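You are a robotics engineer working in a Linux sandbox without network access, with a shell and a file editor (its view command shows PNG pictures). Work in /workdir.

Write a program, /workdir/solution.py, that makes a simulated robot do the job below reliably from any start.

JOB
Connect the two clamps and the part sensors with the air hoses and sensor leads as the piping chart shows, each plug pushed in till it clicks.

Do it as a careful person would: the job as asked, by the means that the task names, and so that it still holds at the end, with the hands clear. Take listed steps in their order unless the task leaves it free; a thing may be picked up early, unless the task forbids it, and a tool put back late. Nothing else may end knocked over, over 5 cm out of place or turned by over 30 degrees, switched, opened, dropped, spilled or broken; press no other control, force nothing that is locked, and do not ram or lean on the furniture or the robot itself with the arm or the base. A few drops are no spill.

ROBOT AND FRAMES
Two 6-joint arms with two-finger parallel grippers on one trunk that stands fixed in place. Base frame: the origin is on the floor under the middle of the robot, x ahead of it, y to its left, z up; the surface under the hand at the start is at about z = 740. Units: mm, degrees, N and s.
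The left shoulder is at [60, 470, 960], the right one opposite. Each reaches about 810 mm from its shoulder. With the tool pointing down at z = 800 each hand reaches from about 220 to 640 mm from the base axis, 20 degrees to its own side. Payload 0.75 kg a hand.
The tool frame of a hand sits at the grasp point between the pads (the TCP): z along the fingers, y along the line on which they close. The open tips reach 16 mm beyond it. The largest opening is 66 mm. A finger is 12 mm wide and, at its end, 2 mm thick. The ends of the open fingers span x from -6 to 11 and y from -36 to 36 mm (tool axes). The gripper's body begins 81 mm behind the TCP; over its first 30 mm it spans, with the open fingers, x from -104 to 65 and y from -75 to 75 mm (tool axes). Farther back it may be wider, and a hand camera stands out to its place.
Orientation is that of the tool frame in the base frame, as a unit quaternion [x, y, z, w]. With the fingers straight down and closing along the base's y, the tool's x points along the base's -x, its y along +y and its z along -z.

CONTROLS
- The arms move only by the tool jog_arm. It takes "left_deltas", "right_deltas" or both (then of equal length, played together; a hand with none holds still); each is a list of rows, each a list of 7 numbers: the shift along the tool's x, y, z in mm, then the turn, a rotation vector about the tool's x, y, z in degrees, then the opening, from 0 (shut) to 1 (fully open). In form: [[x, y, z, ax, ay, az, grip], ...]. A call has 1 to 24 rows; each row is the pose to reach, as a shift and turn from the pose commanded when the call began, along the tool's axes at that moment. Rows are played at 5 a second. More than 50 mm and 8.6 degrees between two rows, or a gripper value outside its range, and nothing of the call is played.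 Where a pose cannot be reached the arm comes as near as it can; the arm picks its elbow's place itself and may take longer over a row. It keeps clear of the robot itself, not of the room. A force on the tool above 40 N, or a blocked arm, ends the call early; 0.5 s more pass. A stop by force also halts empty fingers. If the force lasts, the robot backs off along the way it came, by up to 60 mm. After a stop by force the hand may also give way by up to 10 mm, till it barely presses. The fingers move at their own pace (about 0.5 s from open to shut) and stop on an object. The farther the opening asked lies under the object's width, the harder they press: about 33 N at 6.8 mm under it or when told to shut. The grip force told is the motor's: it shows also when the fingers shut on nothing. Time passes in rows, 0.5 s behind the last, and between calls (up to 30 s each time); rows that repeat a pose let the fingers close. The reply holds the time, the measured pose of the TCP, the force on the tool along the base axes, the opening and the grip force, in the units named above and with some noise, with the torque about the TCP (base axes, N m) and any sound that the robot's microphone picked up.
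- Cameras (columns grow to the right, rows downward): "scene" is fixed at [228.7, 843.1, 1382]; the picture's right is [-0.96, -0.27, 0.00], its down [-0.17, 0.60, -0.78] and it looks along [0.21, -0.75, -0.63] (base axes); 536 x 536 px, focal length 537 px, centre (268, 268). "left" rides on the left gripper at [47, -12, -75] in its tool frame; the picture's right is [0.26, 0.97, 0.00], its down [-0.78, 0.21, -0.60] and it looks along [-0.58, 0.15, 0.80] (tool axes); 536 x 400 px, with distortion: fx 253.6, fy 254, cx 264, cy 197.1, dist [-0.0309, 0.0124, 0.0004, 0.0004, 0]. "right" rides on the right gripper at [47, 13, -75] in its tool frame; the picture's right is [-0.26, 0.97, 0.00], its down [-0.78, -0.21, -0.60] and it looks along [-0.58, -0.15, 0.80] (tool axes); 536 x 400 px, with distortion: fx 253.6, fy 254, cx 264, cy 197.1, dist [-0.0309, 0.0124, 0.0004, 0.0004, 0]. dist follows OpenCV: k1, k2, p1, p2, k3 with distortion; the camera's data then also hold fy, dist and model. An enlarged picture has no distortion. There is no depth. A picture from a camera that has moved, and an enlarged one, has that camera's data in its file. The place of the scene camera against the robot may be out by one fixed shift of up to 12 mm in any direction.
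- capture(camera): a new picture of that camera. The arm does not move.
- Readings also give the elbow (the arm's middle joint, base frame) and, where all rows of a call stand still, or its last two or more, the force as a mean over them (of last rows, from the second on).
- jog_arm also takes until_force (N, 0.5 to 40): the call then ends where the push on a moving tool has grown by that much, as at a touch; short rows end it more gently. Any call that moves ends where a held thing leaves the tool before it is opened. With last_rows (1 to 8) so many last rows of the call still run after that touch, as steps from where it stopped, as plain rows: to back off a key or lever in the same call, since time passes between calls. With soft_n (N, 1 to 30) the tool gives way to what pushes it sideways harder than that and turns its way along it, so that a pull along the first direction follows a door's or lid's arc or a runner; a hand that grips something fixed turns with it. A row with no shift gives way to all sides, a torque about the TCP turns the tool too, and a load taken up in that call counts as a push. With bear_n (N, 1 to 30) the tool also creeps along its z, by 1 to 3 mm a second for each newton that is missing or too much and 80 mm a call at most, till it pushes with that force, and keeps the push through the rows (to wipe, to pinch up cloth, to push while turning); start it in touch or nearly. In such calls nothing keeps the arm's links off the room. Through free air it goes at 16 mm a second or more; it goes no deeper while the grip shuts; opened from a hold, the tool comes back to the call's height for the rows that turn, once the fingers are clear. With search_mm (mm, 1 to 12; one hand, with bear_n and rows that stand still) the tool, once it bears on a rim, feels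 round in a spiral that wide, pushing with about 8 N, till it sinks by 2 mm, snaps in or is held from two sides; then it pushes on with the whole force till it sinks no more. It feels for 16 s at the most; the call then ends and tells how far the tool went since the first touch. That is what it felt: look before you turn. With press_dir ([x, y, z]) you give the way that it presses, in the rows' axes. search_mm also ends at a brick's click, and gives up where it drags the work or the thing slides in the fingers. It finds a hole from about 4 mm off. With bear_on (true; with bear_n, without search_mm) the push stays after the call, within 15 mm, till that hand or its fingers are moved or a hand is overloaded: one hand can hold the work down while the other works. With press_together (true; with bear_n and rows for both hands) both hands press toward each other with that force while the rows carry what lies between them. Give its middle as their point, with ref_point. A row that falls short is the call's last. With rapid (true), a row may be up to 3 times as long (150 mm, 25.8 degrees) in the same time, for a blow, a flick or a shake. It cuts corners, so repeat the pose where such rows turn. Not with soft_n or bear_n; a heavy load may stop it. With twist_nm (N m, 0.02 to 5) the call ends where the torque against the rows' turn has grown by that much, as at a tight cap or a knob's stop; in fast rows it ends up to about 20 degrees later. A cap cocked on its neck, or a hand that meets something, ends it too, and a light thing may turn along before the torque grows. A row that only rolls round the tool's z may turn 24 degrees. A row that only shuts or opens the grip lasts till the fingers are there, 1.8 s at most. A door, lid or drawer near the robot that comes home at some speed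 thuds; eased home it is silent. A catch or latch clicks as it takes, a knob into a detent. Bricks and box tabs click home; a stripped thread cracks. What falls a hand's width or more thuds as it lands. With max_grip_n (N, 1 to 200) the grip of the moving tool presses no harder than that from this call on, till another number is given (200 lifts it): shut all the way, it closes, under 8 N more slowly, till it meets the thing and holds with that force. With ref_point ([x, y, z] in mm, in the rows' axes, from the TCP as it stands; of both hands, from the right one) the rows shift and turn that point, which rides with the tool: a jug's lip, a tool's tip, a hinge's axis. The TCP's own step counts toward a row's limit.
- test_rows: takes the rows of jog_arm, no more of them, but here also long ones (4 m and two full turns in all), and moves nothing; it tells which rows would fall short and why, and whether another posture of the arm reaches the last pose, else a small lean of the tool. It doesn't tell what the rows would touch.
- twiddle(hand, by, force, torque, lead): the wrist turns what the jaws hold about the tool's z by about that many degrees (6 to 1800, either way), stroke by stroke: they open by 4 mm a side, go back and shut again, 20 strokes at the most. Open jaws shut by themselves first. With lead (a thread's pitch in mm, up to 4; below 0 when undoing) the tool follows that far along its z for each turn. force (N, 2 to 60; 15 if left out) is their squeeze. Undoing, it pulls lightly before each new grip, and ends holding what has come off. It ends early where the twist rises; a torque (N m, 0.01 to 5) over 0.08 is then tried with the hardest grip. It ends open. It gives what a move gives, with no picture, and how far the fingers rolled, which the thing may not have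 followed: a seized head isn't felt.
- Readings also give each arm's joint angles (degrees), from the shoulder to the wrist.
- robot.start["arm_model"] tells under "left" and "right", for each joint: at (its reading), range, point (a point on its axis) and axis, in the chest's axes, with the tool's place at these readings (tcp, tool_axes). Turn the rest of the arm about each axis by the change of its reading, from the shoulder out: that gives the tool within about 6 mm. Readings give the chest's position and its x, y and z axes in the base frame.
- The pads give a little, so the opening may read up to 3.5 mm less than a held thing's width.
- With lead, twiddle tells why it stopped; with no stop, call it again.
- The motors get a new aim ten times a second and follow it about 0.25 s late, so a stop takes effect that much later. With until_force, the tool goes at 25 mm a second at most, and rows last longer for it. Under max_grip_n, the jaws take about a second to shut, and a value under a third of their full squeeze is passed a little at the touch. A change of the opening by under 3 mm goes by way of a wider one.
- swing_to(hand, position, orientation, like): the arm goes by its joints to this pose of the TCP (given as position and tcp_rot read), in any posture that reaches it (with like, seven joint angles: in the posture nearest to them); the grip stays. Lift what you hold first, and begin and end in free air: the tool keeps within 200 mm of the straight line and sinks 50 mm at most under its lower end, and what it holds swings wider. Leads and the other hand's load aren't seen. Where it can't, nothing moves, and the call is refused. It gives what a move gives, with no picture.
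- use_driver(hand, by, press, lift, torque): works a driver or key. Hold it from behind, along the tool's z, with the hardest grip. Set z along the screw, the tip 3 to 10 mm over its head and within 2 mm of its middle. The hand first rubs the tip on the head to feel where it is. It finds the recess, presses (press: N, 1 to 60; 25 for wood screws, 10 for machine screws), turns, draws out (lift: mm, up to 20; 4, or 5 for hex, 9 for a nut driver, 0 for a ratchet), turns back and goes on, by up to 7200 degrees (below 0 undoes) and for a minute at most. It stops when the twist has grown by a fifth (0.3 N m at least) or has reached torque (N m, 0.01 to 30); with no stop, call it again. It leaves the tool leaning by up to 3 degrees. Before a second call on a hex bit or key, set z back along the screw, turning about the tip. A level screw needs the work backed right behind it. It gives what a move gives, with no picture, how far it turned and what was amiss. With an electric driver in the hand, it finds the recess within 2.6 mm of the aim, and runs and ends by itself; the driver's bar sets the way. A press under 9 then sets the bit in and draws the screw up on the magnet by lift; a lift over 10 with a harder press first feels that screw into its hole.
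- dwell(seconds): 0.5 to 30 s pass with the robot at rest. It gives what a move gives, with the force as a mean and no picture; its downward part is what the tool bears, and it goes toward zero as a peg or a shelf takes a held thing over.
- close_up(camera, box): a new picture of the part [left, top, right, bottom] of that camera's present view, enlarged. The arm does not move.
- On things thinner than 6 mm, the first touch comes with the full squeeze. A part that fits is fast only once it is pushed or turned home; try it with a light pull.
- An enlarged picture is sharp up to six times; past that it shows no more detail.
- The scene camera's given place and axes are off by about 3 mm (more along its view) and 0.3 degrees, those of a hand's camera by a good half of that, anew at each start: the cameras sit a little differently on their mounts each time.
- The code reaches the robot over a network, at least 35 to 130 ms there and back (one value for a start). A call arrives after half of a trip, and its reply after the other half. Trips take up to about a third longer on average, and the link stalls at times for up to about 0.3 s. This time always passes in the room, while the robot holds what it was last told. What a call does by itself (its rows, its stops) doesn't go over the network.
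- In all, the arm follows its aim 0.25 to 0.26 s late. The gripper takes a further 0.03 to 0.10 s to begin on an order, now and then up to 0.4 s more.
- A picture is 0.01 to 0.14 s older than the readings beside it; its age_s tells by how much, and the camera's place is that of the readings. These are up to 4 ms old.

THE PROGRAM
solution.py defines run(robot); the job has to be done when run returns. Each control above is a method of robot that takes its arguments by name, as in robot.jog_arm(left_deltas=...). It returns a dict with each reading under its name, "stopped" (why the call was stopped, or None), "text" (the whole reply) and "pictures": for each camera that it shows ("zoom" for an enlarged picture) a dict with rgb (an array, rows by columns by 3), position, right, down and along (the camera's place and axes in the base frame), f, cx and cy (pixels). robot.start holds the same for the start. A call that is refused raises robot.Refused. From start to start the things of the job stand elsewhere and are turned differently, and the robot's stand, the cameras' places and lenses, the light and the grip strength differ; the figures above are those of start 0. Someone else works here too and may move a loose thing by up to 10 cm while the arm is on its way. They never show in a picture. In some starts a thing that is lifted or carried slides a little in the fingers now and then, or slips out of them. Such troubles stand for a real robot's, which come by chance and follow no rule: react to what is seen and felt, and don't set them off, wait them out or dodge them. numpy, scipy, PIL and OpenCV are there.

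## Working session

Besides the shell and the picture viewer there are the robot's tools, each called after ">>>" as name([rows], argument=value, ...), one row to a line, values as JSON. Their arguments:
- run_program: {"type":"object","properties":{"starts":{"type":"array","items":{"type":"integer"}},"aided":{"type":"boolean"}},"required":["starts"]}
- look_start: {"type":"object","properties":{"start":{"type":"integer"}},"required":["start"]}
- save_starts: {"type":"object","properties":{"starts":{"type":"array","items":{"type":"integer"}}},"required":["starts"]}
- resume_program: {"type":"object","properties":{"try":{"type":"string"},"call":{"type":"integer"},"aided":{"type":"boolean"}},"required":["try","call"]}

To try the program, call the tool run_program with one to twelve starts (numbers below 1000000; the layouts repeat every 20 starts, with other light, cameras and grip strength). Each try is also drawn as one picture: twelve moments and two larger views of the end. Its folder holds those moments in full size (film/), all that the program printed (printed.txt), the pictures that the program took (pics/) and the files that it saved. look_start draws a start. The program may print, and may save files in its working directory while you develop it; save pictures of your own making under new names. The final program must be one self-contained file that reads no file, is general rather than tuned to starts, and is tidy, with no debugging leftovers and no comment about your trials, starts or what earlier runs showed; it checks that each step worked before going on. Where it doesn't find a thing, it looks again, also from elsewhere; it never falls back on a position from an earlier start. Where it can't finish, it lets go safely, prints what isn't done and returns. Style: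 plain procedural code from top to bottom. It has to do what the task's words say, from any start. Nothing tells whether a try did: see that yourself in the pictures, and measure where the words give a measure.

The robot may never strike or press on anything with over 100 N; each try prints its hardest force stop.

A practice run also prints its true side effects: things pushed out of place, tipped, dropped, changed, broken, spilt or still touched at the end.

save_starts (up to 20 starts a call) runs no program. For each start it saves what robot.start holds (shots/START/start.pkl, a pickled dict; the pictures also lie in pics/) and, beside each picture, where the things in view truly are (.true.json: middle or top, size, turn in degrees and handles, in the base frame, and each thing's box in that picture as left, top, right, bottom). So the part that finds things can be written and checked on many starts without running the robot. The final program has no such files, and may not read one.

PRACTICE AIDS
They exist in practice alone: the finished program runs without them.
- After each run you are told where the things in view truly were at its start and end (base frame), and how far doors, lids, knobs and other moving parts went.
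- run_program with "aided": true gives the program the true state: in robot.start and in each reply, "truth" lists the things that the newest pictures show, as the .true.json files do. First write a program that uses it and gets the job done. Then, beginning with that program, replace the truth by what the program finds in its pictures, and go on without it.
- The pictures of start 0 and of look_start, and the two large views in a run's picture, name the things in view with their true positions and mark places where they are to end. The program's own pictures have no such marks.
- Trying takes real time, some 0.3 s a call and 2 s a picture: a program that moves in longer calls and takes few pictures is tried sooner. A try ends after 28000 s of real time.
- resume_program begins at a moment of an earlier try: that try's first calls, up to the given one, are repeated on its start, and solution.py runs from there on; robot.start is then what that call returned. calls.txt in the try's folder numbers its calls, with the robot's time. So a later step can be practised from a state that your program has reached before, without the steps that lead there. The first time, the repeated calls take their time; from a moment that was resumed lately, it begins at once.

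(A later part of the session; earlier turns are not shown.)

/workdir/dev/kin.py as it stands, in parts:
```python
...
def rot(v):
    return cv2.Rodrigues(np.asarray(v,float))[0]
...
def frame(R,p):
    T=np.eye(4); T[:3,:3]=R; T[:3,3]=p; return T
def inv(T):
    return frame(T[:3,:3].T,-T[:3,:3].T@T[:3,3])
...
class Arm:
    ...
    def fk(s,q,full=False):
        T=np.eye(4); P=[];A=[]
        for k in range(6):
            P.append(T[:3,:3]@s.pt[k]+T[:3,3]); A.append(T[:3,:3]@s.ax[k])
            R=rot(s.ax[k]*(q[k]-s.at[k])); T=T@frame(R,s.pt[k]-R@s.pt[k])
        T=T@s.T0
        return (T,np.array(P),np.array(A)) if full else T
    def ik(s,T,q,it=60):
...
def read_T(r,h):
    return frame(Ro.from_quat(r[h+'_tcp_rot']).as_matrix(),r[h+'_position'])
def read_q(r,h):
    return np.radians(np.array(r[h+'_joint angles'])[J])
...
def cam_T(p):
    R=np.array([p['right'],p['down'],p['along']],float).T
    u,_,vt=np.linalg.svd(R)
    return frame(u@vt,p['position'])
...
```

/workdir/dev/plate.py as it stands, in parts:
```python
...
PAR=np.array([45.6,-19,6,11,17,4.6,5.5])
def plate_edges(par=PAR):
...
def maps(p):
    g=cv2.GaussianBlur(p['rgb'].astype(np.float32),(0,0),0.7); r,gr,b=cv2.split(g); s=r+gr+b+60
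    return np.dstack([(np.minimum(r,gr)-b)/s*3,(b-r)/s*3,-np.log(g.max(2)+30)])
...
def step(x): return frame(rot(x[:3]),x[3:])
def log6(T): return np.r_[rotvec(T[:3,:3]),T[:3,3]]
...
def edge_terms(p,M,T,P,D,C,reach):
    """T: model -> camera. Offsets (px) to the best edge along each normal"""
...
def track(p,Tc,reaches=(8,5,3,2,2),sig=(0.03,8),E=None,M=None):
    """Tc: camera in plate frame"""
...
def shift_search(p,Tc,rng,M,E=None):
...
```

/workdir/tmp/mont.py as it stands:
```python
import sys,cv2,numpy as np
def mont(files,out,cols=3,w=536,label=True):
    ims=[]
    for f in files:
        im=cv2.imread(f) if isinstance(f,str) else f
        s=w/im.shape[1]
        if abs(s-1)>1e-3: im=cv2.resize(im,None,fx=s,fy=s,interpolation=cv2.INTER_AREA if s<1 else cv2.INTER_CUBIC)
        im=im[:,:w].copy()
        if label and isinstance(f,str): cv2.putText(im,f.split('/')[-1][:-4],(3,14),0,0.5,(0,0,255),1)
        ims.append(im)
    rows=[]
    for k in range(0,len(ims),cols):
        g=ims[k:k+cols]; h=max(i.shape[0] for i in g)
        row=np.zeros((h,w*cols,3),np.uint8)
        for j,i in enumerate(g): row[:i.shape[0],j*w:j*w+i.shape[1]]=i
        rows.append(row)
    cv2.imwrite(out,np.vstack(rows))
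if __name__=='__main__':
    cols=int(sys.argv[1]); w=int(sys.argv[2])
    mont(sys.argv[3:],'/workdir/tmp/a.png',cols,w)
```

```bash
cd /workdir/dev; cat > cal1.py <<'E'
from plate import *
import glob,sys
from scipy.optimize import least_squares
Tp=frame(np.eye(3),[511,0,740.]); out=[]
for d in ('/workdir/runs/010_start0','/workdir/runs/010_start20'):
  for f in sorted(glob.glob(d+'/p0*.pkl')):
    p=pickle.load(open(f,'rb')); M=maps(p); T0=inv(Tp)@cam_T(p)
    T=shift_search(p,T0,60,M); T,H,inl,ok,res,uv=track(p,T,(10,10,8,6,5,3,2,2),(0.06,15),M=M)
    out.append([f,T,H,inl.sum(),ok.sum()])
print([(o[3],o[4]) for o in np.array(out,object).tolist()].__repr__().replace('np.int64',''))
# refine the model's sizes
good=[o for o in out if o[3]>110 and o[3]>0.45*o[4]][::3]
par=PAR.copy(); PP=[pickle.load(open(o[0],'rb')) for o in good]; MM=[maps(p) for p in PP]
for it in range(3):
    A=np.zeros((7,7)); bb=np.zeros(7); E=plate_edges(par)
    dP=[plate_edges(par+np.eye(7)[k])[0]-E[0] for k in range(7)]; tot=0
    for o,p,M in zip(good,PP,MM):
        o[1]=track(p,o[1],(3,2),E=E,M=M)[0]; T=inv(o[1])
        off,Jm,g,ok,uv,n=edge_terms(p,M,T,*E,2.5); w=g/(1+(off/1.0)**2)**2
        Jp=np.array([((d@T[:3,:3].T)*Jm[:,3:]).sum(1) for d in dP]).T
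        Hc=np.linalg.inv(Jm.T@(Jm*w[:,None])); Q=Jp-Jm@Hc@(Jm.T@(Jp*w[:,None]))
        A+=Q.T@(Q*w[:,None]); bb+=Q.T@(w*off); tot+=(g&(abs(off)<0.8)).sum()
    par+=np.linalg.solve(A,bb); print(par.round(2),tot)
E
time python3 cal1.py
```

```text
[((180), (278)), ((90), (224)), ((111), (202)), ((127), (218)), ((111), (168)), ((183), (301)), ((88), (136)), ((193), (291)), ((153), (316)), ((61), (98)), ((124), (187)), ((77), (116)), ((175), (313)), ((80), (125)), ((88), (283)), ((71), (110)), ((95), (180)), ((86), (225)), ((91), (199)), ((107), (201)), ((103), (170)), ((89), (136)), ((94), (190)), ((120), (227)), ((74), (112)), ((116), (189)), ((101), (143)), ((104), (167)), ((47), (76)), ((133), (183)), ((100), (209)), ((77), (122)), ((45), (72)), ((175), (401)), ((139), (319)), ((115), (290)), ((158), (358)), ((107), (195)), ((72), (169)), ((151), (329)), ((133), (227)), ((118), (228)), ((119), (215)), ((93), (170)), ((109), (212)), ((121), (299)), ((99), (140)), ((135), (225)), ((104), (238)), ((127), (213)), ((140), (249)), ((136), (317)), ((191), (330)), ((102), (181)), ((156), (263)), ((79), (129)), ((160), (253)), ((99), (206)), ((112), (198)), ((116), (207)), ((111), (175)), ((156), (307)), ((84), (136)), ((179), (283)), ((173), (311)), ((59), (97)), ((113), (180)), ((63), (114)), ((184), (310)), ((69), (121)), ((88), (264)), ((77), (108)), ((100), (175)), ((94), (233)), ((85), (192)), ((96), (197)), ((107), (170)), ((92), (136)), ((94), (182)), ((121), (224)), ((63), (108)), ((115), (184)), ((94), (140)), ((106), (165)), ((48), (76)), ((79), (196)), ((85), (204)), ((77), (115)), ((46), (68)), ((166), (400)), ((128), (314)), ((110), (288)), ((148), (365)), ((101), (203)), ((59), (175)), ((129), (335)), ((128), (232)), ((120), (240)), ((103), (214)), ((89), (172)),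 ((92), (206)), ((115), (310)), ((90), (144)), ((132), (228)), ((109), (242)), ((116), (223)), ((131), (258)), ((134), (321)), ((137), (332)), ((92), (198)), ((128), (270)), ((72), (132))]
[ 45.25 -18.65   6.03  10.95  16.97   4.43   5.37] 1806
[ 45.08 -18.47   6.05  10.89  16.95   4.35   5.31] 2023
[ 44.99 -18.36   6.05  10.84  16.93   4.32   5.28] 2135
real	0m4.717s
user	0m4.781s
sys	0m0.355s
```

```bash
cd /workdir/dev; sed -i 's/PAR=np.array(.*/PAR=np.array([44.8,-18.2,6.05,10.9,16.95,4.3,5.25])/' plate.py; sed -i 's/^print(\[(o\[3\].*//; s/for it in range(3)/for it in range(6)/' cal1.py; echo "pickle.dump(out,open('/workdir/tmp/cal010.pkl','wb')); print(np.median([o[3]/o[4] for o in out]))" >> cal1.py; python3 cal1.py
cat > cal2.py <<'E'
from plate import *
from scipy.optimize import least_squares
out=pickle.load(open('/workdir/tmp/cal010.pkl','rb'))
np.set_printoptions(suppress=True,linewidth=200,precision=2)
MASS=[0,0.8,0.32,0.41,0.12,0.85]
def grav(a,q):
    F,P,A=a.fk(q,True)
    C=[P[0],P[1]+0.68*(P[2]-P[1]),P[2]+0.53*(P[3]-P[2]),P[3]+0.5*(P[4]-P[3]),P[4]+0.45*(P[5]-P[4]),(F@[-16,0,-100,1])[:3]]
    return np.array([sum(np.cross(C[j]-P[k],[0,0,-9.81*MASS[j]])@A[k] for j in range(k,6)) for k in range(6)])/1000
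for run in ('010_start0','010_start20'):
  st=pickle.load(open(f'/workdir/runs/{run}/start.pkl','rb'))
  for h in('left','right'):
    a=Arm(st,h); D=[]; Cm=inv(read_T(st,h))@cam_T(st['pictures'][h])
    for f,T,H,n,m in out:
        if run+'/' not in f: continue
        p=pickle.load(open(f,'rb'))
        if p['cam']!=h or n<0.4*m or n<70: continue
        q=a.ik(cam_T(p)@inv(Cm),read_q(p['reading'],h))[0]
        F,P,A=a.fk(q,True); Jm=np.vstack([np.cross(A,F[:3,3]-P).T/1000,A.T])
        fr=Jm.T@np.r_[p['reading'][h+'_wrist_force'],p['reading'][h+'_moment']]
        D.append((q,T,H,grav(a,q),fr))
    G=np.array([d[3] for d in D]); Fr=np.array([d[4] for d in D])
    if run=='010_start0' and h=='left': print('grav',G.mean(0),G.std(0),'fric',Fr.std(0))
    for name,mask in (('off',[1,0,0,0,0]),('off+lin',[1,1,0,0,0]),('off+lin+tanh',[1,1,1,0,0]),('+fric',[1,1,1,1,0]),('+gain',[1,1,1,0,1])):
        def res(x,raw=False):
            Tp=frame(rot([0,0,x[2]/300]),[511+x[0],x[1],740]); m=x[9:].reshape(5,6)*np.array(mask)[:,None]; r=[]
            for q,T,H,g,fr in D:
                dq=np.radians(m[0]+m[1]*g+m[2]*np.tanh(g/0.05)+m[3]*fr+m[4]*(q-[0.7,0.5,1.4,0,0.9,0]))
                e=log6(inv(T)@inv(Tp)@a.fk(q+dq)@Cm@step(np.r_[x[3:6]/300,x[6:9]]))
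                r.append(np.r_[np.degrees(e[:3]),e[3:]] if raw else np.r_[np.degrees(e[:3])/0.3,e[3:]/1.0])
            return np.array(r) if raw else np.r_[np.ravel(r),x[:3]/10,x[3:9]/1.5,x[9:]/2]
        s=least_squares(res,np.zeros(39),loss='soft_l1',max_nfev=12)
        r=res(s.x,True); print(run,h,len(D),name,'mad',np.median(abs(r),0)*1.48,'plate',s.x[:3],'cam',s.x[3:9])
        for k in range(5):
            if mask[k] and name!='off': print('      ',s.x[9:].reshape(5,6)[k])
E
time timeout 500 python3 cal2.py
```

```text
[ 44.78 -18.16   6.03  10.84  16.94   4.31   5.21] 3926
[ 44.78 -18.14   6.01  10.81  16.92   4.31   5.19] 3965
[ 44.79 -18.12   6.    10.79  16.91   4.32   5.18] 3985
[ 44.8  -18.12   5.99  10.78  16.9    4.32   5.18] 4000
[ 44.81 -18.11   5.99  10.78  16.9    4.32   5.18] 4012
[ 44.82 -18.11   5.99  10.78  16.9    4.32   5.18] 4027
0.6482160271715371
grav [ 0.    8.6   4.11  0.15  0.13 -0.  ] [0.   1.32 0.25 0.23 0.16 0.  ] fric [0.63 0.78 2.39 0.16 1.78 0.09]
010_start0 left 34 off mad [0.26 0.16 0.11 0.94 0.66 0.57] plate [-3.18  4.79  1.72] cam [-0.81 -1.01 -0.82 -0.59  0.26 -1.37]
010_start0 left 34 off+lin mad [0.18 0.18 0.12 1.04 0.71 0.47] plate [-3.46  5.08  1.76] cam [-0.62 -1.01 -0.81 -0.63  0.08 -1.34]
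       [ 0.77 -0.18  0.05 -3.27  1.38  2.43]
       [-0.    0.02  0.06  0.12 -0.46  0.03]
010_start0 left 34 off+lin+tanh mad [0.19 0.16 0.13 1.03 0.68 0.47] plate [-3.47  5.08  1.77] cam [-0.6  -0.92 -0.76 -0.59  0.08 -1.36]
       [ 0.77 -0.09  0.02 -3.27  1.36  2.42]
       [-0.    0.02  0.06 -0.1  -0.47  0.02]
       [-0.   -0.09  0.02  0.08  0.    0.39]
010_start0 left 34 +fric mad [0.21 0.15 0.13 1.05 0.7  0.45] plate [-3.5   5.13  1.75] cam [-0.59 -0.91 -0.75 -0.58  0.06 -1.36]
       [ 0.77 -0.1   0.07 -3.25  1.34  2.42]
       [ 0.    0.02  0.04 -0.07 -0.46  0.02]
       [-0.   -0.1   0.07  0.06  0.01  0.37]
       [-0.   -0.01  0.    0.19  0.01  0.11]
010_start0 left 34 +gain mad [0.19 0.16 0.12 1.02 0.69 0.49] plate [-3.5   5.13  1.74] cam [-0.68 -0.92 -0.75 -0.61  0.17 -1.5 ]
       [ 0.76 -0.14  0.24 -3.27  1.3   2.4 ]
       [ 0.    0.03 -0.04  0.08 -0.35  0.02]
       [ 0.   -0.14  0.24  0.1   0.    0.41]
       [-0.05 -0.17 -0.11  0.16  0.01  0.02]
010_start0 right 20 off mad [0.21 0.16 0.08 0.76 0.4  0.46] plate [-3.87  0.01 -1.51] cam [-0.66  0.03 -0.31  1.02  0.53 -1.26]
010_start0 right 20 off+lin mad [0.21 0.14 0.08 0.75 0.33 0.41] plate [-4.07 -0.2  -1.4 ] cam [-0.6  -0.02 -0.34  0.92  0.55 -1.41]
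       [-0.99 -0.53 -0.12  2.33  1.34 -1.45]
       [ 0.    0.01  0.14 -0.08 -0.17 -0.02]
010_start0 right 20 off+lin+tanh mad [0.22 0.16 0.09 0.64 0.35 0.44] plate [-4.09 -0.21 -1.39] cam [-0.79  0.15 -0.22  1.02  0.64 -1.34]
       [-0.99 -0.27 -0.05  2.36  1.36 -1.46]
       [-0.    0.01  0.14  0.35 -0.07 -0.02]
       [-0.   -0.27 -0.05 -0.18 -0.02 -0.38]
010_start0 right 20 +fric mad [0.18 0.16 0.18 0.62 0.47 0.45] plate [-3.05 -1.28 -2.22] cam [-0.93 -0.06 -0.43  1.05  0.65 -1.44]
       [-1.12 -0.29 -0.07  2.41  1.4  -1.52]
       [-0.    0.02  0.14  0.33  0.01  0.  ]
       [-0.   -0.29 -0.07 -0.19 -0.06  0.04]
       [-0.04  0.02 -0.02  0.08  0.05  0.63]
010_start0 right 20 +gain mad [0.21 0.14 0.1  0.65 0.36 0.34] plate [-4.47 -0.57 -1.29] cam [-0.85  0.14 -0.22  0.94  0.03 -0.37]
       [-1.   -0.3  -0.04  2.38  1.42 -1.49]
       [ 0.   -0.    0.16  0.26 -0.   -0.03]
       [-0.   -0.3  -0.04 -0.19 -0.02 -0.58]
       [ 0.34  0.28  0.16 -0.11  0.15  0.01]
010_start20 left 33 off mad [0.25 0.25 0.21 1.32 0.95 0.38] plate [-3.59  4.91  1.81] cam [-1.02  0.13 -0.09 -0.05  1.23  0.51]
010_start20 left 33 off+lin mad [0.21 0.27 0.18 1.34 0.96 0.41] plate [-3.72  5.03  1.87] cam [-0.69  0.09 -0.12 -0.07  1.24  0.29]
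       [ 0.69  0.12 -0.13 -3.17  1.45  2.29]
       [ 0.    0.    0.09 -0.16 -0.65  0.04]
010_start20 left 33 off+lin+tanh mad [0.22 0.25 0.19 1.35 0.94 0.41] plate [-3.73  5.02  1.88] cam [-0.66  0.15 -0.08 -0.03  1.25  0.26]
       [ 0.69  0.06 -0.07 -3.17  1.43  2.29]
       [ 0.    0.    0.1  -0.36 -0.72  0.03]
       [ 0.    0.06 -0.07  0.07  0.03  0.6 ]
010_start20 left 33 +fric mad [0.29 0.21 0.23 1.26 0.75 0.43] plate [-4.    3.54  1.13] cam [-0.51  0.51 -0.03 -0.08  1.45  0.52]
       [ 0.84  0.11 -0.17 -3.13  1.47  2.26]
       [ 0.    0.    0.09 -0.4  -0.49  0.01]
       [ 0.    0.11 -0.17  0.01 -0.04  0.15]
       [ 0.03  0.04 -0.04  0.46  0.05 -0.24]
010_start20 left 33 +gain mad [0.25 0.23 0.19 1.49 1.02 0.36] plate [-3.7   5.07  1.72] cam [-0.92  0.2  -0.05  0.02  1.19  0.6 ]
       [ 0.68  0.07 -0.01 -3.14  1.35  2.19]
       [-0.   -0.    0.06  0.06 -0.25  0.03]
       [ 0.    0.07 -0.01  0.12  0.01  0.61]
       [0.09 0.14 0.12 0.38 0.31 0.05]
010_start20 right 20 off mad [0.46 0.32 0.13 0.83 1.17 0.77] plate [-3.63 -0.04 -1.2 ] cam [-0.02  0.32 -0.11  1.41  1.46 -5.5 ]
010_start20 right 20 off+lin mad [0.44 0.29 0.18 0.78 0.96 0.89] plate [-3.9  -0.25 -1.25] cam [ 0.1   0.26 -0.13  1.3   1.74 -5.85]
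       [-0.95 -0.02 -0.91  2.5   1.25 -1.07]
       [-0.   -0.03  0.3  -0.17 -0.46  0.01]
010_start20 right 20 off+lin+tanh mad [0.41 0.18 0.16 0.82 0.97 0.92] plate [-3.92 -0.31 -1.2 ] cam [-0.29  0.56  0.06  1.48  1.92 -5.78]
       [-0.95 -0.01 -0.45  2.54  1.27 -1.07]
       [-0.   -0.03  0.31  0.55 -0.46 -0.  ]
       [-0.   -0.01 -0.45 -0.3   0.02 -0.01]
010_start20 right 20 +fric mad [0.31 0.24 0.13 1.02 1.01 0.82] plate [-3.91 -0.25 -1.24] cam [-0.15  0.46 -0.01  1.41  1.75 -5.82]
       [-0.95 -0.03 -0.45  2.51  1.25 -1.06]
       [ 0.   -0.03  0.31  0.44 -0.37 -0.  ]
       [ 0.   -0.03 -0.45 -0.29 -0.03 -0.05]
       [-0.01  0.07 -0.05  0.35  0.09 -0.06]
010_start20 right 20 +gain mad [0.36 0.15 0.14 0.89 0.99 0.72] plate [-3.94 -0.37 -1.03] cam [-0.44  0.44 -0.05  1.46  1.3  -4.45]
       [-0.96  0.11 -0.67  2.57  1.33 -1.26]
       [ 0.   -0.07  0.41  0.91 -0.15  0.01]
       [-0.    0.11 -0.67 -0.2  -0.03  0.29]
       [0.35 0.77 0.51 0.43 0.42 0.16]
real	0m40.271s
user	0m40.298s
sys	0m0.075s
```

```bash
cd /workdir/dev; sed -i 's/PAR=np.array(.*/PAR=np.array([44.85,-18.1,6.0,10.8,16.9,4.32,5.18])/' plate.py; cat > cal3.py <<'E'
from plate import *
out=pickle.load(open('/workdir/tmp/cal010.pkl','rb'))
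np.set_printoptions(suppress=True,linewidth=200,precision=4)
E=plate_edges()
for run in ('010_start0','010_start20'):
  st=pickle.load(open(f'/workdir/runs/{run}/start.pkl','rb'))
  for h in('left','right'):
    print({k:v for k,v in st['pictures'][h].items() if k in('f','fy','cx','cy','dist')})
    A=np.zeros((5,5)); bb=np.zeros(5); rs=[]
    for f,Tc,H,n,m in out:
        if run+'/' not in f: continue
        p=pickle.load(open(f,'rb'))
        if p['cam']!=h: continue
        M=maps(p); Tc,H,inl,ok,res,uv=track(p,Tc,(3,2,2),E=E,M=M); rs.append((inl.sum()/ok.sum(),res[inl].std()))
        off,Jm,g,ok,uv,n=edge_terms(p,M,inv(Tc),*E,2.5); w=g/(1+(off/1.0)**2)**2
        d=uv-[p['cx'],p['cy']]; r2=(d**2).sum(1)/p['f']**2
        Jp=np.c_[(n*d).sum(1),n,(n*d).sum(1)*r2,n[:,1]*d[:,1]]
        Hc=np.linalg.inv(Jm.T@(Jm*w[:,None])); Q=Jp-Jm@Hc@(Jm.T@(Jp*w[:,None]))
        A+=Q.T@(Q*w[:,None]); bb+=Q.T@(w*off)
    print(run,h,p['f'],p['cx'],p['cy'],'df,cx,cy,k1,aspect',np.linalg.solve(A,bb),0.3*np.sqrt(np.diag(np.linalg.inv(A))),np.median(rs,0))
E
python3 cal3.py; cd ..; python3 - <<'E'
import pickle,cv2,sys
sys.path.insert(0,'tmp')
from mont import mont
mont([pickle.load(open(f'runs/010_start{s}/p{n:03d}.pkl','rb'))['rgb'][:,:,::-1].copy() for s in (0,20) for n in (1,37,40)],'tmp/a.png',3,536)
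E
```

```text
{'f': 253.6, 'cx': 264.0, 'cy': 197.1, 'fy': 254.0, 'dist': array([-0.0309,  0.0124,  0.0004,  0.0004,  0.    ])}
010_start0 left 388.2 268.2 307.5 df,cx,cy,k1,aspect [ 0.0034 -0.3638  0.959  -0.0002 -0.0013] [0.0009 0.0988 0.5575 0.0003 0.0005] [0.6864 0.326 ]
{'f': 253.6, 'cx': 264.0, 'cy': 197.1, 'fy': 254.0, 'dist': array([-0.0309,  0.0124,  0.0004,  0.0004,  0.    ])}
010_start0 right 388.2 268.2 307.5 df,cx,cy,k1,aspect [ 0.001  -0.5167 -0.8669  0.0001  0.0006] [0.001  0.1261 0.6107 0.0004 0.0005] [0.681 0.334]
{'f': 253.6, 'cx': 264.0, 'cy': 197.1, 'fy': 254.0, 'dist': array([-0.0309,  0.0124,  0.0004,  0.0004,  0.    ])}
010_start20 left 388.2 268.2 307.5 df,cx,cy,k1,aspect [ 0.0043 -0.3102  1.609  -0.0005 -0.0013] [0.0009 0.0972 0.5591 0.0003 0.0005] [0.6909 0.3414]
{'f': 253.6, 'cx': 264.0, 'cy': 197.1, 'fy': 254.0, 'dist': array([-0.0309,  0.0124,  0.0004,  0.0004,  0.    ])}
010_start20 right 388.2 268.2 307.5 df,cx,cy,k1,aspect [ 0.002  -0.081  -0.1439  0.0002  0.0013] [0.0011 0.1318 0.6469 0.0004 0.0005] [0.5734 0.3674]
```

View /workdir/tmp/a.png

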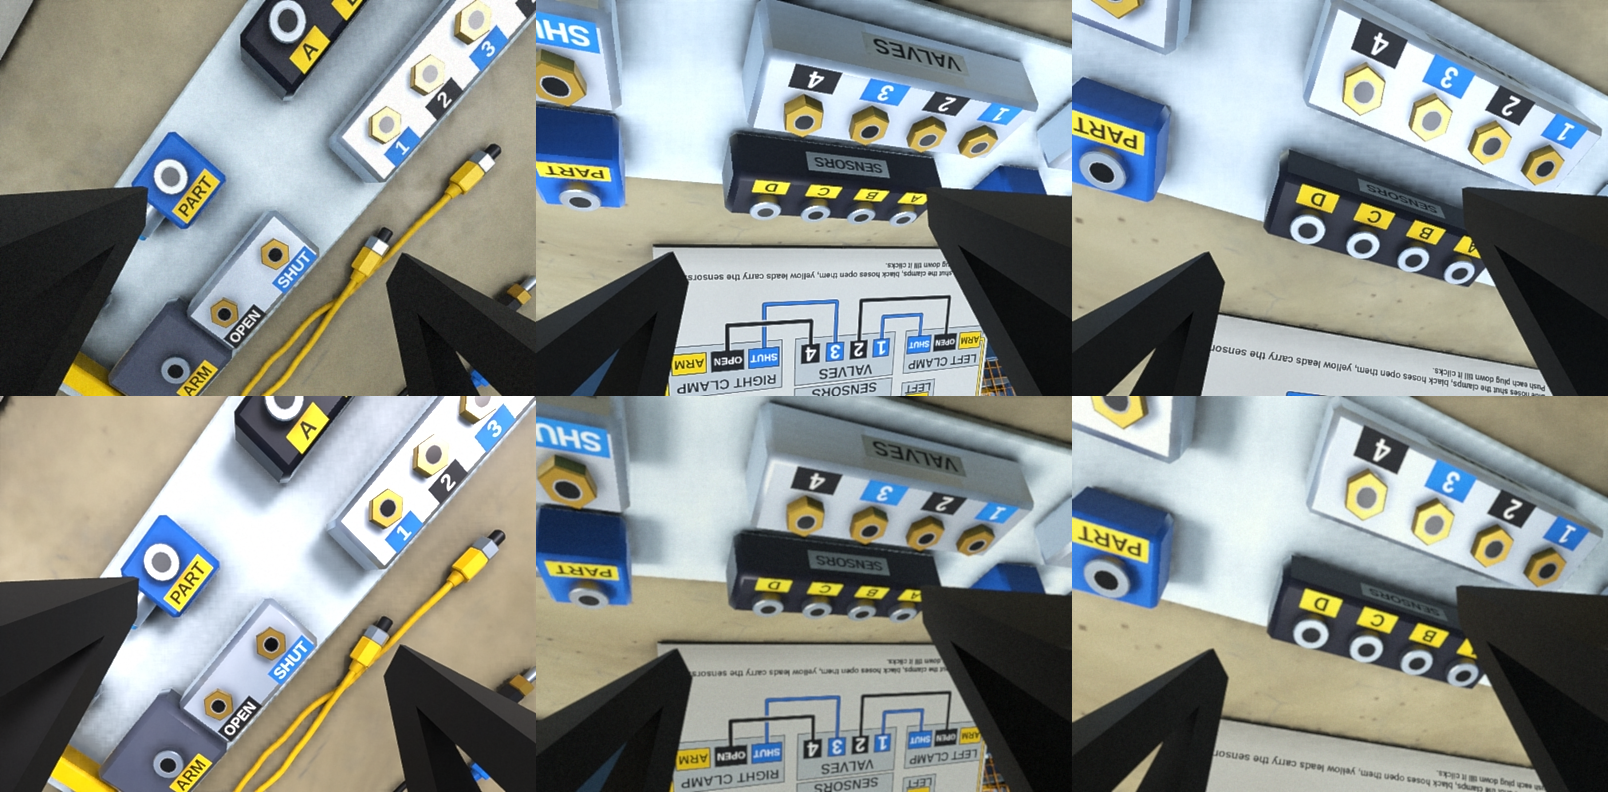

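```bash
cd /workdir/dev; cat > fric.py <<'E'
from plate import *
import glob
np.set_printoptions(suppress=True,linewidth=200,precision=2)
plan=pickle.load(open('/workdir/tmp/plan009.pkl','rb'))
for run in ('010_start0','010_start20'):
    st=pickle.load(open(f'/workdir/runs/{run}/start.pkl','rb'))
    P=[pickle.load(open(f,'rb')) for f in sorted(glob.glob(f'/workdir/runs/{run}/p0*.pkl'))]
    h='left'; a=Arm(st,h); cmd=read_T(st,h); r=st; L=[];S=[];F=[]
    for q,p in zip(plan[h],P[:36]):
        cmd=cmd@inv(read_T(r,h))@a.fk(q); q0=read_q(r,h); r=p['reading']
        qc=a.ik(cmd,q)[0]; L.append(np.degrees(qc-read_q(r,h))); S.append(np.sign(q-q0)*(abs(q-q0)>0.03))
        Fk,Pp,A=a.fk(q,True); Jm=np.vstack([np.cross(A,Fk[:3,3]-Pp).T/1000,A.T]); F.append(Jm.T@np.r_[r[h+'_wrist_force'],r[h+'_moment']])
    L=np.array(L);S=np.array(S);F=np.array(F)
    for k in range(6):
        c,*_=np.linalg.lstsq(np.c_[np.ones(36),S[:,k]],L[:,k],rcond=None)
        print(run,k,'mean,dead',c,'res',(L[:,k]-c[0]-c[1]*S[:,k]).std().round(2))
    print(np.c_[L,S][:14])
E
python3 fric.py; sed -n 1,12p ../runs/010_start0/printed.txt | cut -c1-140
```

```text
010_start0 0 mean,dead [0.09 0.22] res 0.14
010_start0 1 mean,dead [-0.22  0.62] res 0.31
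010_start0 2 mean,dead [-0.07  0.41] res 0.36
010_start0 3 mean,dead [-0.39  0.19] res 0.24
010_start0 4 mean,dead [-0.24  0.1 ] res 0.27
010_start0 5 mean,dead [0.16 0.43] res 0.23
[[-0.09  0.65  0.15 -0.49 -0.64  0.77 -1.    1.    1.    1.   -1.    1.  ]
 [ 0.41 -0.65  0.01 -0.39  0.07 -0.25  1.   -1.    1.   -1.   -1.   -1.  ]
 [ 0.24  0.76 -1.18  0.    0.4   0.62  1.    1.   -1.    1.    1.    1.  ]
 [ 0.21  0.24 -0.25 -0.25 -0.2   0.6   0.    1.   -1.   -0.    1.    1.  ]
 [ 0.19 -1.73 -0.15 -0.12 -0.33  0.44 -1.   -1.   -1.    1.    1.    1.  ]
 [ 0.13 -0.14  0.29 -0.34 -0.68 -0.25  1.    1.   -1.   -1.   -1.   -1.  ]
 [-0.07 -0.81  0.06 -0.39 -0.16  0.88 -1.   -1.    1.    1.   -1.    1.  ]
 [ 0.34  0.43 -0.76 -0.14 -0.   -0.41  1.    1.   -1.    1.    1.   -1.  ]
 [ 0.25 -0.92  0.21 -0.41 -0.25 -0.34  1.   -1.    1.   -1.   -1.   -1.  ]
 [-0.14 -0.53  0.33 -0.7   0.07  0.8  -1.   -1.    1.   -1.    0.    1.  ]
 [-0.05  0.18 -0.14 -0.15 -0.5   0.29 -1.    1.   -1.    1.    1.    1.  ]
 [ 0.36 -0.53  0.54 -0.95 -0.3  -0.03  1.   -1.    1.   -1.   -1.   -1.  ]
 [-0.02  0.59 -0.76  0.39  0.15 -0.46 -0.    1.   -1.    1.    1.   -1.  ]
 [-0.34 -0.54  0.01 -0.08  0.03 -0.12 -1.   -1.    1.   -1.   -1.    1.  ]]
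010_start20 0 mean,dead [0.   0.23] res 0.14
010_start20 1 mean,dead [-0.4   0.56] res 0.35
010_start20 2 mean,dead [0.13 0.33] res 0.39
010_start20 3 mean,dead [-0.22  0.24] res 0.27
010_start20 4 mean,dead [-0.38  0.11] res 0.24
010_start20 5 mean,dead [0.07 0.44] res 0.3
[[-0.19  0.15 -0.35 -0.19 -0.54  0.37 -1.    1.   -1.    1.   -1.    1.  ]
 [ 0.26 -0.79  0.43 -0.69 -0.43  0.33  1.   -1.    1.   -1.   -1.   -1.  ]
 [ 0.18  0.1  -0.17  0.24 -0.4   0.6   1.    1.   -1.    1.    1.    1.  ]
 [ 0.29  0.01 -0.02 -0.03 -0.36  0.25  0.    1.   -1.   -0.    1.    1.  ]
 [ 0.02 -1.56  0.78  0.38 -0.82  0.02 -1.   -0.   -1.    1.    1.    1.  ]
 [-0.02 -0.57  1.01 -0.23 -0.61 -0.32  1.    1.   -1.   -1.   -1.   -1.  ]
 [-0.12 -1.    0.22 -0.29 -0.27  0.79 -1.   -1.    1.    1.   -1.    1.  ]
 [ 0.37  0.04 -0.02  0.13 -0.54 -0.69  1.    1.   -1.    1.    1.   -1.  ]
 [ 0.28 -1.13  0.35 -0.24 -0.39 -0.39  1.   -1.    1.   -1.   -1.   -1.  ]
 [-0.14 -0.97  0.49 -0.55  0.04  0.68 -1.   -1.    1.   -1.    0.    1.  ]
 [-0.25  0.2  -0.31  0.07 -0.23  0.09 -1.    1.   -1.    1.    1.    1.  ]
 [ 0.43 -0.48  0.31 -0.64 -0.23  0.02  1.   -1.    1.   -1.   -1.   -1.  ]
 [ 0.09  0.6  -0.97  0.38  0.17 -0.46 -0.    1.   -1.    1.    1.   -1.  ]
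 [-0.22 -0.49  0.26 -0.39 -0.13  0.24 -1.   -1.    1.   -1.   -1.    1.  ]]
[32.0, 26.0, 77.0, 13.0, 59.0, 144.0] t=7.2 [496.2, 149.4, 960.5] q [32.1, 25.1, 76.6, 13.5, 59.6, 143.4] F [0.7, -0.1, 2.0] open 65.9 0.1 {
[47.0, 20.0, 108.0, -40.0, 24.0, 60.0] t=12.6 [445.5, 145.9, 862.0] q [46.3, 22.0, 107.4, -41.1, 24.5, 62.0] F [4.9, -5.2, -3.4] open 65.9 0
[51.0, 41.0, 59.0, -21.0, 76.0, 84.0] t=14.8 [455.5, 83.6, 911.9] q [51.8, 39.8, 60.8, -21.8, 75.7, 82.8] F [-5.5, 8.1, -0.4] open 65.9 0.0 
[53.0, 50.0, 45.0, -23.0, 85.0, 90.0] t=15.9 [462.8, 59.6, 900.1] q [53.2, 50.6, 43.1, -22.5, 86.3, 90.0] F [-8.2, 11.2, -1.0] open 65.9 0.1
[27.0, 48.0, 40.0, 22.0, 91.0, 94.0] t=18.4 [527.7, 144.2, 921.9] q [27.4, 49.3, 41.4, 21.8, 89.6, 93.1] F [1.3, 0.2, -3.5] open 65.9 0.1 {}
[58.0, 51.0, 37.0, -23.0, 87.0, 80.0] t=21.3 [438.7, 13.8, 939.1] q [58.0, 51.3, 34.9, -23.5, 88.7, 80.6] F [-7.5, 12.7, -2.5] open 65.9 0.1
[25.0, 23.0, 93.0, 16.0, 48.0, 137.0] t=25.4 [497.2, 215.4, 891.8] q [25.4, 23.9, 92.1, 16.7, 47.7, 135.1] F [7.2, -4.0, -1.1] open 65.9 0.1
[31.0, 42.0, 54.0, 27.0, 71.0, 111.0] t=27.4 [522.0, 95.4, 942.5] q [30.6, 41.4, 54.3, 27.3, 71.3, 112.2] F [-9.6, 5.8, -2.3] open 65.9 0.1 
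[53.0, 27.0, 82.0, -20.0, 56.0, 55.0] t=31.4 [426.4, 81.7, 915.5] q [52.9, 27.8, 81.5, -20.6, 55.9, 55.4] F [5.5, -7.7, -1.0] open 65.9 0.1 
[51.0, 24.0, 100.0, -44.0, 56.0, 102.0] t=33.3 [433.9, 188.2, 887.0] q [51.1, 23.3, 99.7, -43.8, 55.7, 100.9] F [5.0, -6.0, -2.1] open 65.9 
[35.0, 51.0, 33.0, 8.0, 93.0, 110.0] t=36.5 [514.9, 115.3, 944.8] q [35.2, 49.4, 34.5, 7.9, 92.8, 109.9] F [-12.3, 8.6, -3.6] open 65.9 0.1 
[54.0, 13.0, 119.0, -58.0, 44.0, 106.0] t=39.9 [401.5, 213.4, 884.3] q [53.2, 14.4, 117.8, -58.2, 44.7, 107.6] F [4.2, -5.4, -2.7] open 65.9
```

```bash
cd /workdir; ls; ls dev tmp runs; cat dev/kin.py; cat dev/bot.py
```

```text
dev
pics
runs
shots
solution.py
start0
tmp
dev:
__pycache__
ba.py
ba2.py
ba3.py
bot.py
cal1.py
cal2.py
cal3.py
fric.py
kin.py
plan009.py
plate.py
reach.py
rect.py

runs:
002_start2
003_start2
004_start0
005_start0
006_start0
007_start0
008_start0
009_start0
010_start0
010_start20

tmp:
a.png
b.png
cal009.pkl
cal010.pkl
charts.py
mont.py
pk.py
plan009.pkl
poses004.pkl
scenes0.png
scenes12.png
scenes18.png
scenes6.png
import numpy as np, time, pickle, json, cv2
from scipy.spatial.transform import Rotation as Ro

def rot(v):
    return cv2.Rodrigues(np.asarray(v,float))[0]
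def rotvec(R):
    return Ro.from_matrix(R).as_rotvec()
def frame(R,p):
    T=np.eye(4); T[:3,:3]=R; T[:3,3]=p; return T
def inv(T):
    return frame(T[:3,:3].T,-T[:3,:3].T@T[:3,3])
def unit(v):
    v=np.asarray(v,float); return v/np.linalg.norm(v)
J=[0,1,3,4,5,6]
class Arm:
    def __init__(s,start,h):
        m=start['arm_model'][h]; c=np.array(start['chest position'])
        s.at=np.radians(np.array(m['at'])[J]); s.lim=np.radians(np.array(m['range'])[J])
        s.pt=np.array(m['point'])[J]+c; s.ax=np.array([unit(a) for a in np.array(m['axis'])[J]])
        u,_,vt=np.linalg.svd(np.array(m['tool_axes']).T)
        s.T0=frame(u@vt,np.array(m['tcp'])+c); s.h=h
    def fk(s,q,full=False):
        T=np.eye(4); P=[];A=[]
        for k in range(6):
            P.append(T[:3,:3]@s.pt[k]+T[:3,3]); A.append(T[:3,:3]@s.ax[k])
            R=rot(s.ax[k]*(q[k]-s.at[k])); T=T@frame(R,s.pt[k]-R@s.pt[k])
        T=T@s.T0
        return (T,np.array(P),np.array(A)) if full else T
    def ik(s,T,q,it=60):
        q=np.array(q,float)
        for _ in range(it):
            F,P,A=s.fk(q,True)
            e=np.r_[T[:3,3]-F[:3,3],200*rotvec(T[:3,:3]@F[:3,:3].T)]
            if np.linalg.norm(e)<0.05: break
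            Jm=np.vstack([np.cross(A,F[:3,3]-P).T,200*A.T])
            d=Jm.T@np.linalg.solve(Jm@Jm.T+25*np.eye(6),e)
            q=np.clip(q+d*min(1,0.4/np.abs(d).max()),s.lim[:,0],s.lim[:,1])
        return q,np.linalg.norm(e)
def read_T(r,h):
    return frame(Ro.from_quat(r[h+'_tcp_rot']).as_matrix(),r[h+'_position'])
def read_q(r,h):
    return np.radians(np.array(r[h+'_joint angles'])[J])
def tool_R(heading,lean):
    """tool leaning by lean (deg) towards heading (deg); camera on the side it comes from"""
    D=np.diag([-1.,1,-1])
    return rot([0,0,np.radians(heading)])@rot([0,-np.radians(lean),0])@D
def cam_T(p):
    R=np.array([p['right'],p['down'],p['along']],float).T
    u,_,vt=np.linalg.svd(R)
    return frame(u@vt,p['position'])
def cam_K(p):
    return np.array([[p['f'],0,p['cx']],[0,p.get('fy',p['f']),p['cy']],[0,0,1.]])
def rays(p,uv):
    uv=np.asarray(uv,float).reshape(-1,1,2)
    d=np.array(p.get('dist',[0]*5),float)
    n=cv2.undistortPoints(uv,cam_K(p),d).reshape(-1,2)
    return np.c_[n,np.ones(len(n))]
def on_plane(p,uv,z,T=None):
    T=cam_T(p) if T is None else T
    d=rays(p,uv)@T[:3,:3].T
    return T[:3,3]+d*((z-T[2,3])/d[:,2])[:,None]
def project(p,X,T=None):
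    T=cam_T(p) if T is None else T
    c=(np.asarray(X,float).reshape(-1,3)-T[:3,3])@T[:3,:3]
    return cv2.projectPoints(c,np.zeros(3),np.zeros(3),cam_K(p),np.array(p.get('dist',[0]*5),float))[0].reshape(-1,2)
from kin import *
class Bot:
    def __init__(s,robot,start0=None):
        s.robot=robot; s.r=robot.start; s.n=0
        st=robot.start if 'arm_model' in robot.start else start0
        s.arm={h:Arm(st,h) for h in('left','right')}
        s.grip={h:min(1.0,s.r[h+'_opening']/66) if s.r[h+'_gripper_force']<5 else 0.0 for h in('left','right')}
    def T(s,h): return read_T(s.r,h)
    def q(s,h): return read_q(s.r,h)
    def jog(s,h,rows,**kw):
        s.r=s.robot.jog_arm(**{h+'_deltas':[[float(x) for x in q] for q in rows]},**kw)
        s.grip[h]=rows[-1][6]
        if s.r['stopped']: print('STOPPED',s.r['stopped'])
        return s.r
    def follow(s,h,Ts,grip=None,**kw):
        g=s.grip[h] if grip is None else grip
        T0=s.T(h)
        for k in range(0,len(Ts),24):
            rows=[]
            for T in Ts[k:k+24]:
                D=inv(T0)@T; rows.append([*D[:3,3],*np.degrees(rotvec(D[:3,:3])),g])
            s.jog(h,rows,**kw); T0=T
            if s.r['stopped']: break
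        return s.r
    def line(s,h,T,step=30,ang=7,grip=None,**kw):
        T0=s.T(h); d=T[:3,3]-T0[:3,3]; w=rotvec(T[:3,:3]@T0[:3,:3].T)
        n=int(max(np.linalg.norm(d)/step,np.degrees(np.linalg.norm(w))/ang))+1
        return s.follow(h,[frame(rot(w*k/n)@T0[:3,:3],T0[:3,3]+d*k/n) for k in range(1,n+1)],grip,**kw)
    def settle(s,h,T,tol=0.7,n=6):
        for _ in range(n):
            D=inv(s.T(h))@T
            if np.linalg.norm(D[:3,3])<tol and np.degrees(np.linalg.norm(rotvec(D[:3,:3])))<0.7: break
            s.line(h,T)
    def shot(s,cam,box=None,tag=''):
        r=s.robot.capture(camera=cam) if box is None else s.robot.close_up(camera=cam,box=[float(b) for b in box])
        p=dict(r['pictures'][cam if box is None else 'zoom'])
        p['cam']=cam; p['reading']={k:v for k,v in s.r.items() if k not in('pictures','text')}; p['tag']=tag
        if 'truth' in r: p['truth']=r['truth']
        s.n+=1; pickle.dump(p,open(f'p{s.n:03d}.pkl','wb'))
        return p
    def say(s,h,tag=''):
        r=s.r
        print(tag,f"t={r['time']}",r[h+'_position'],'q',np.degrees(s.q(h)).round(1).tolist(),'F',r[h+'_wrist_force'],'open',r[h+'_opening'],r[h+'_gripper_force'],{k:v for k,v in r.items() if not k.startswith(('left','right','chest','pictures','text','time','truth','arm_model')) and v is not None})
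    def joints(s,h,q1,grip=None,step=25,ang=6,**kw):
        a=s.arm[h]; q0=s.q(h); Ts=[]; last=a.fk(q0)
        N=300
        for k in range(1,N+1):
            T=a.fk(q0+(q1-q0)*k/N); D=inv(last)@T
            if k==N or np.linalg.norm(D[:3,3])>step or np.degrees(np.linalg.norm(rotvec(D[:3,:3])))>ang: Ts.append(T); last=T
        return s.follow(h,Ts,grip,**kw)
    def shift(s,h,d,**kw):
        T=s.T(h); T[:3,3]+=d
        return s.line(h,T,**kw)
    def setgrip(s,h,g,n=3,**kw):
        return s.jog(h,[[0,0,0,0,0,0,g]]*n,**kw)
def plugs(p,name='plug'):
    t=p['truth']; t=t['things'] if isinstance(t,dict) else t
    return [(x['name'][:3],x['centre'],x['tilt']) for x in t if name in x['name'] and (x['centre'][2]>750 or 'yel' in x['name'])]
def watchdog(sec):
    import threading,os,sys
    def f():
        print('WATCHDOG'); sys.stdout.flush(); os._exit(3)
    t=threading.Timer(sec,f); t.daemon=True; t.start()
```

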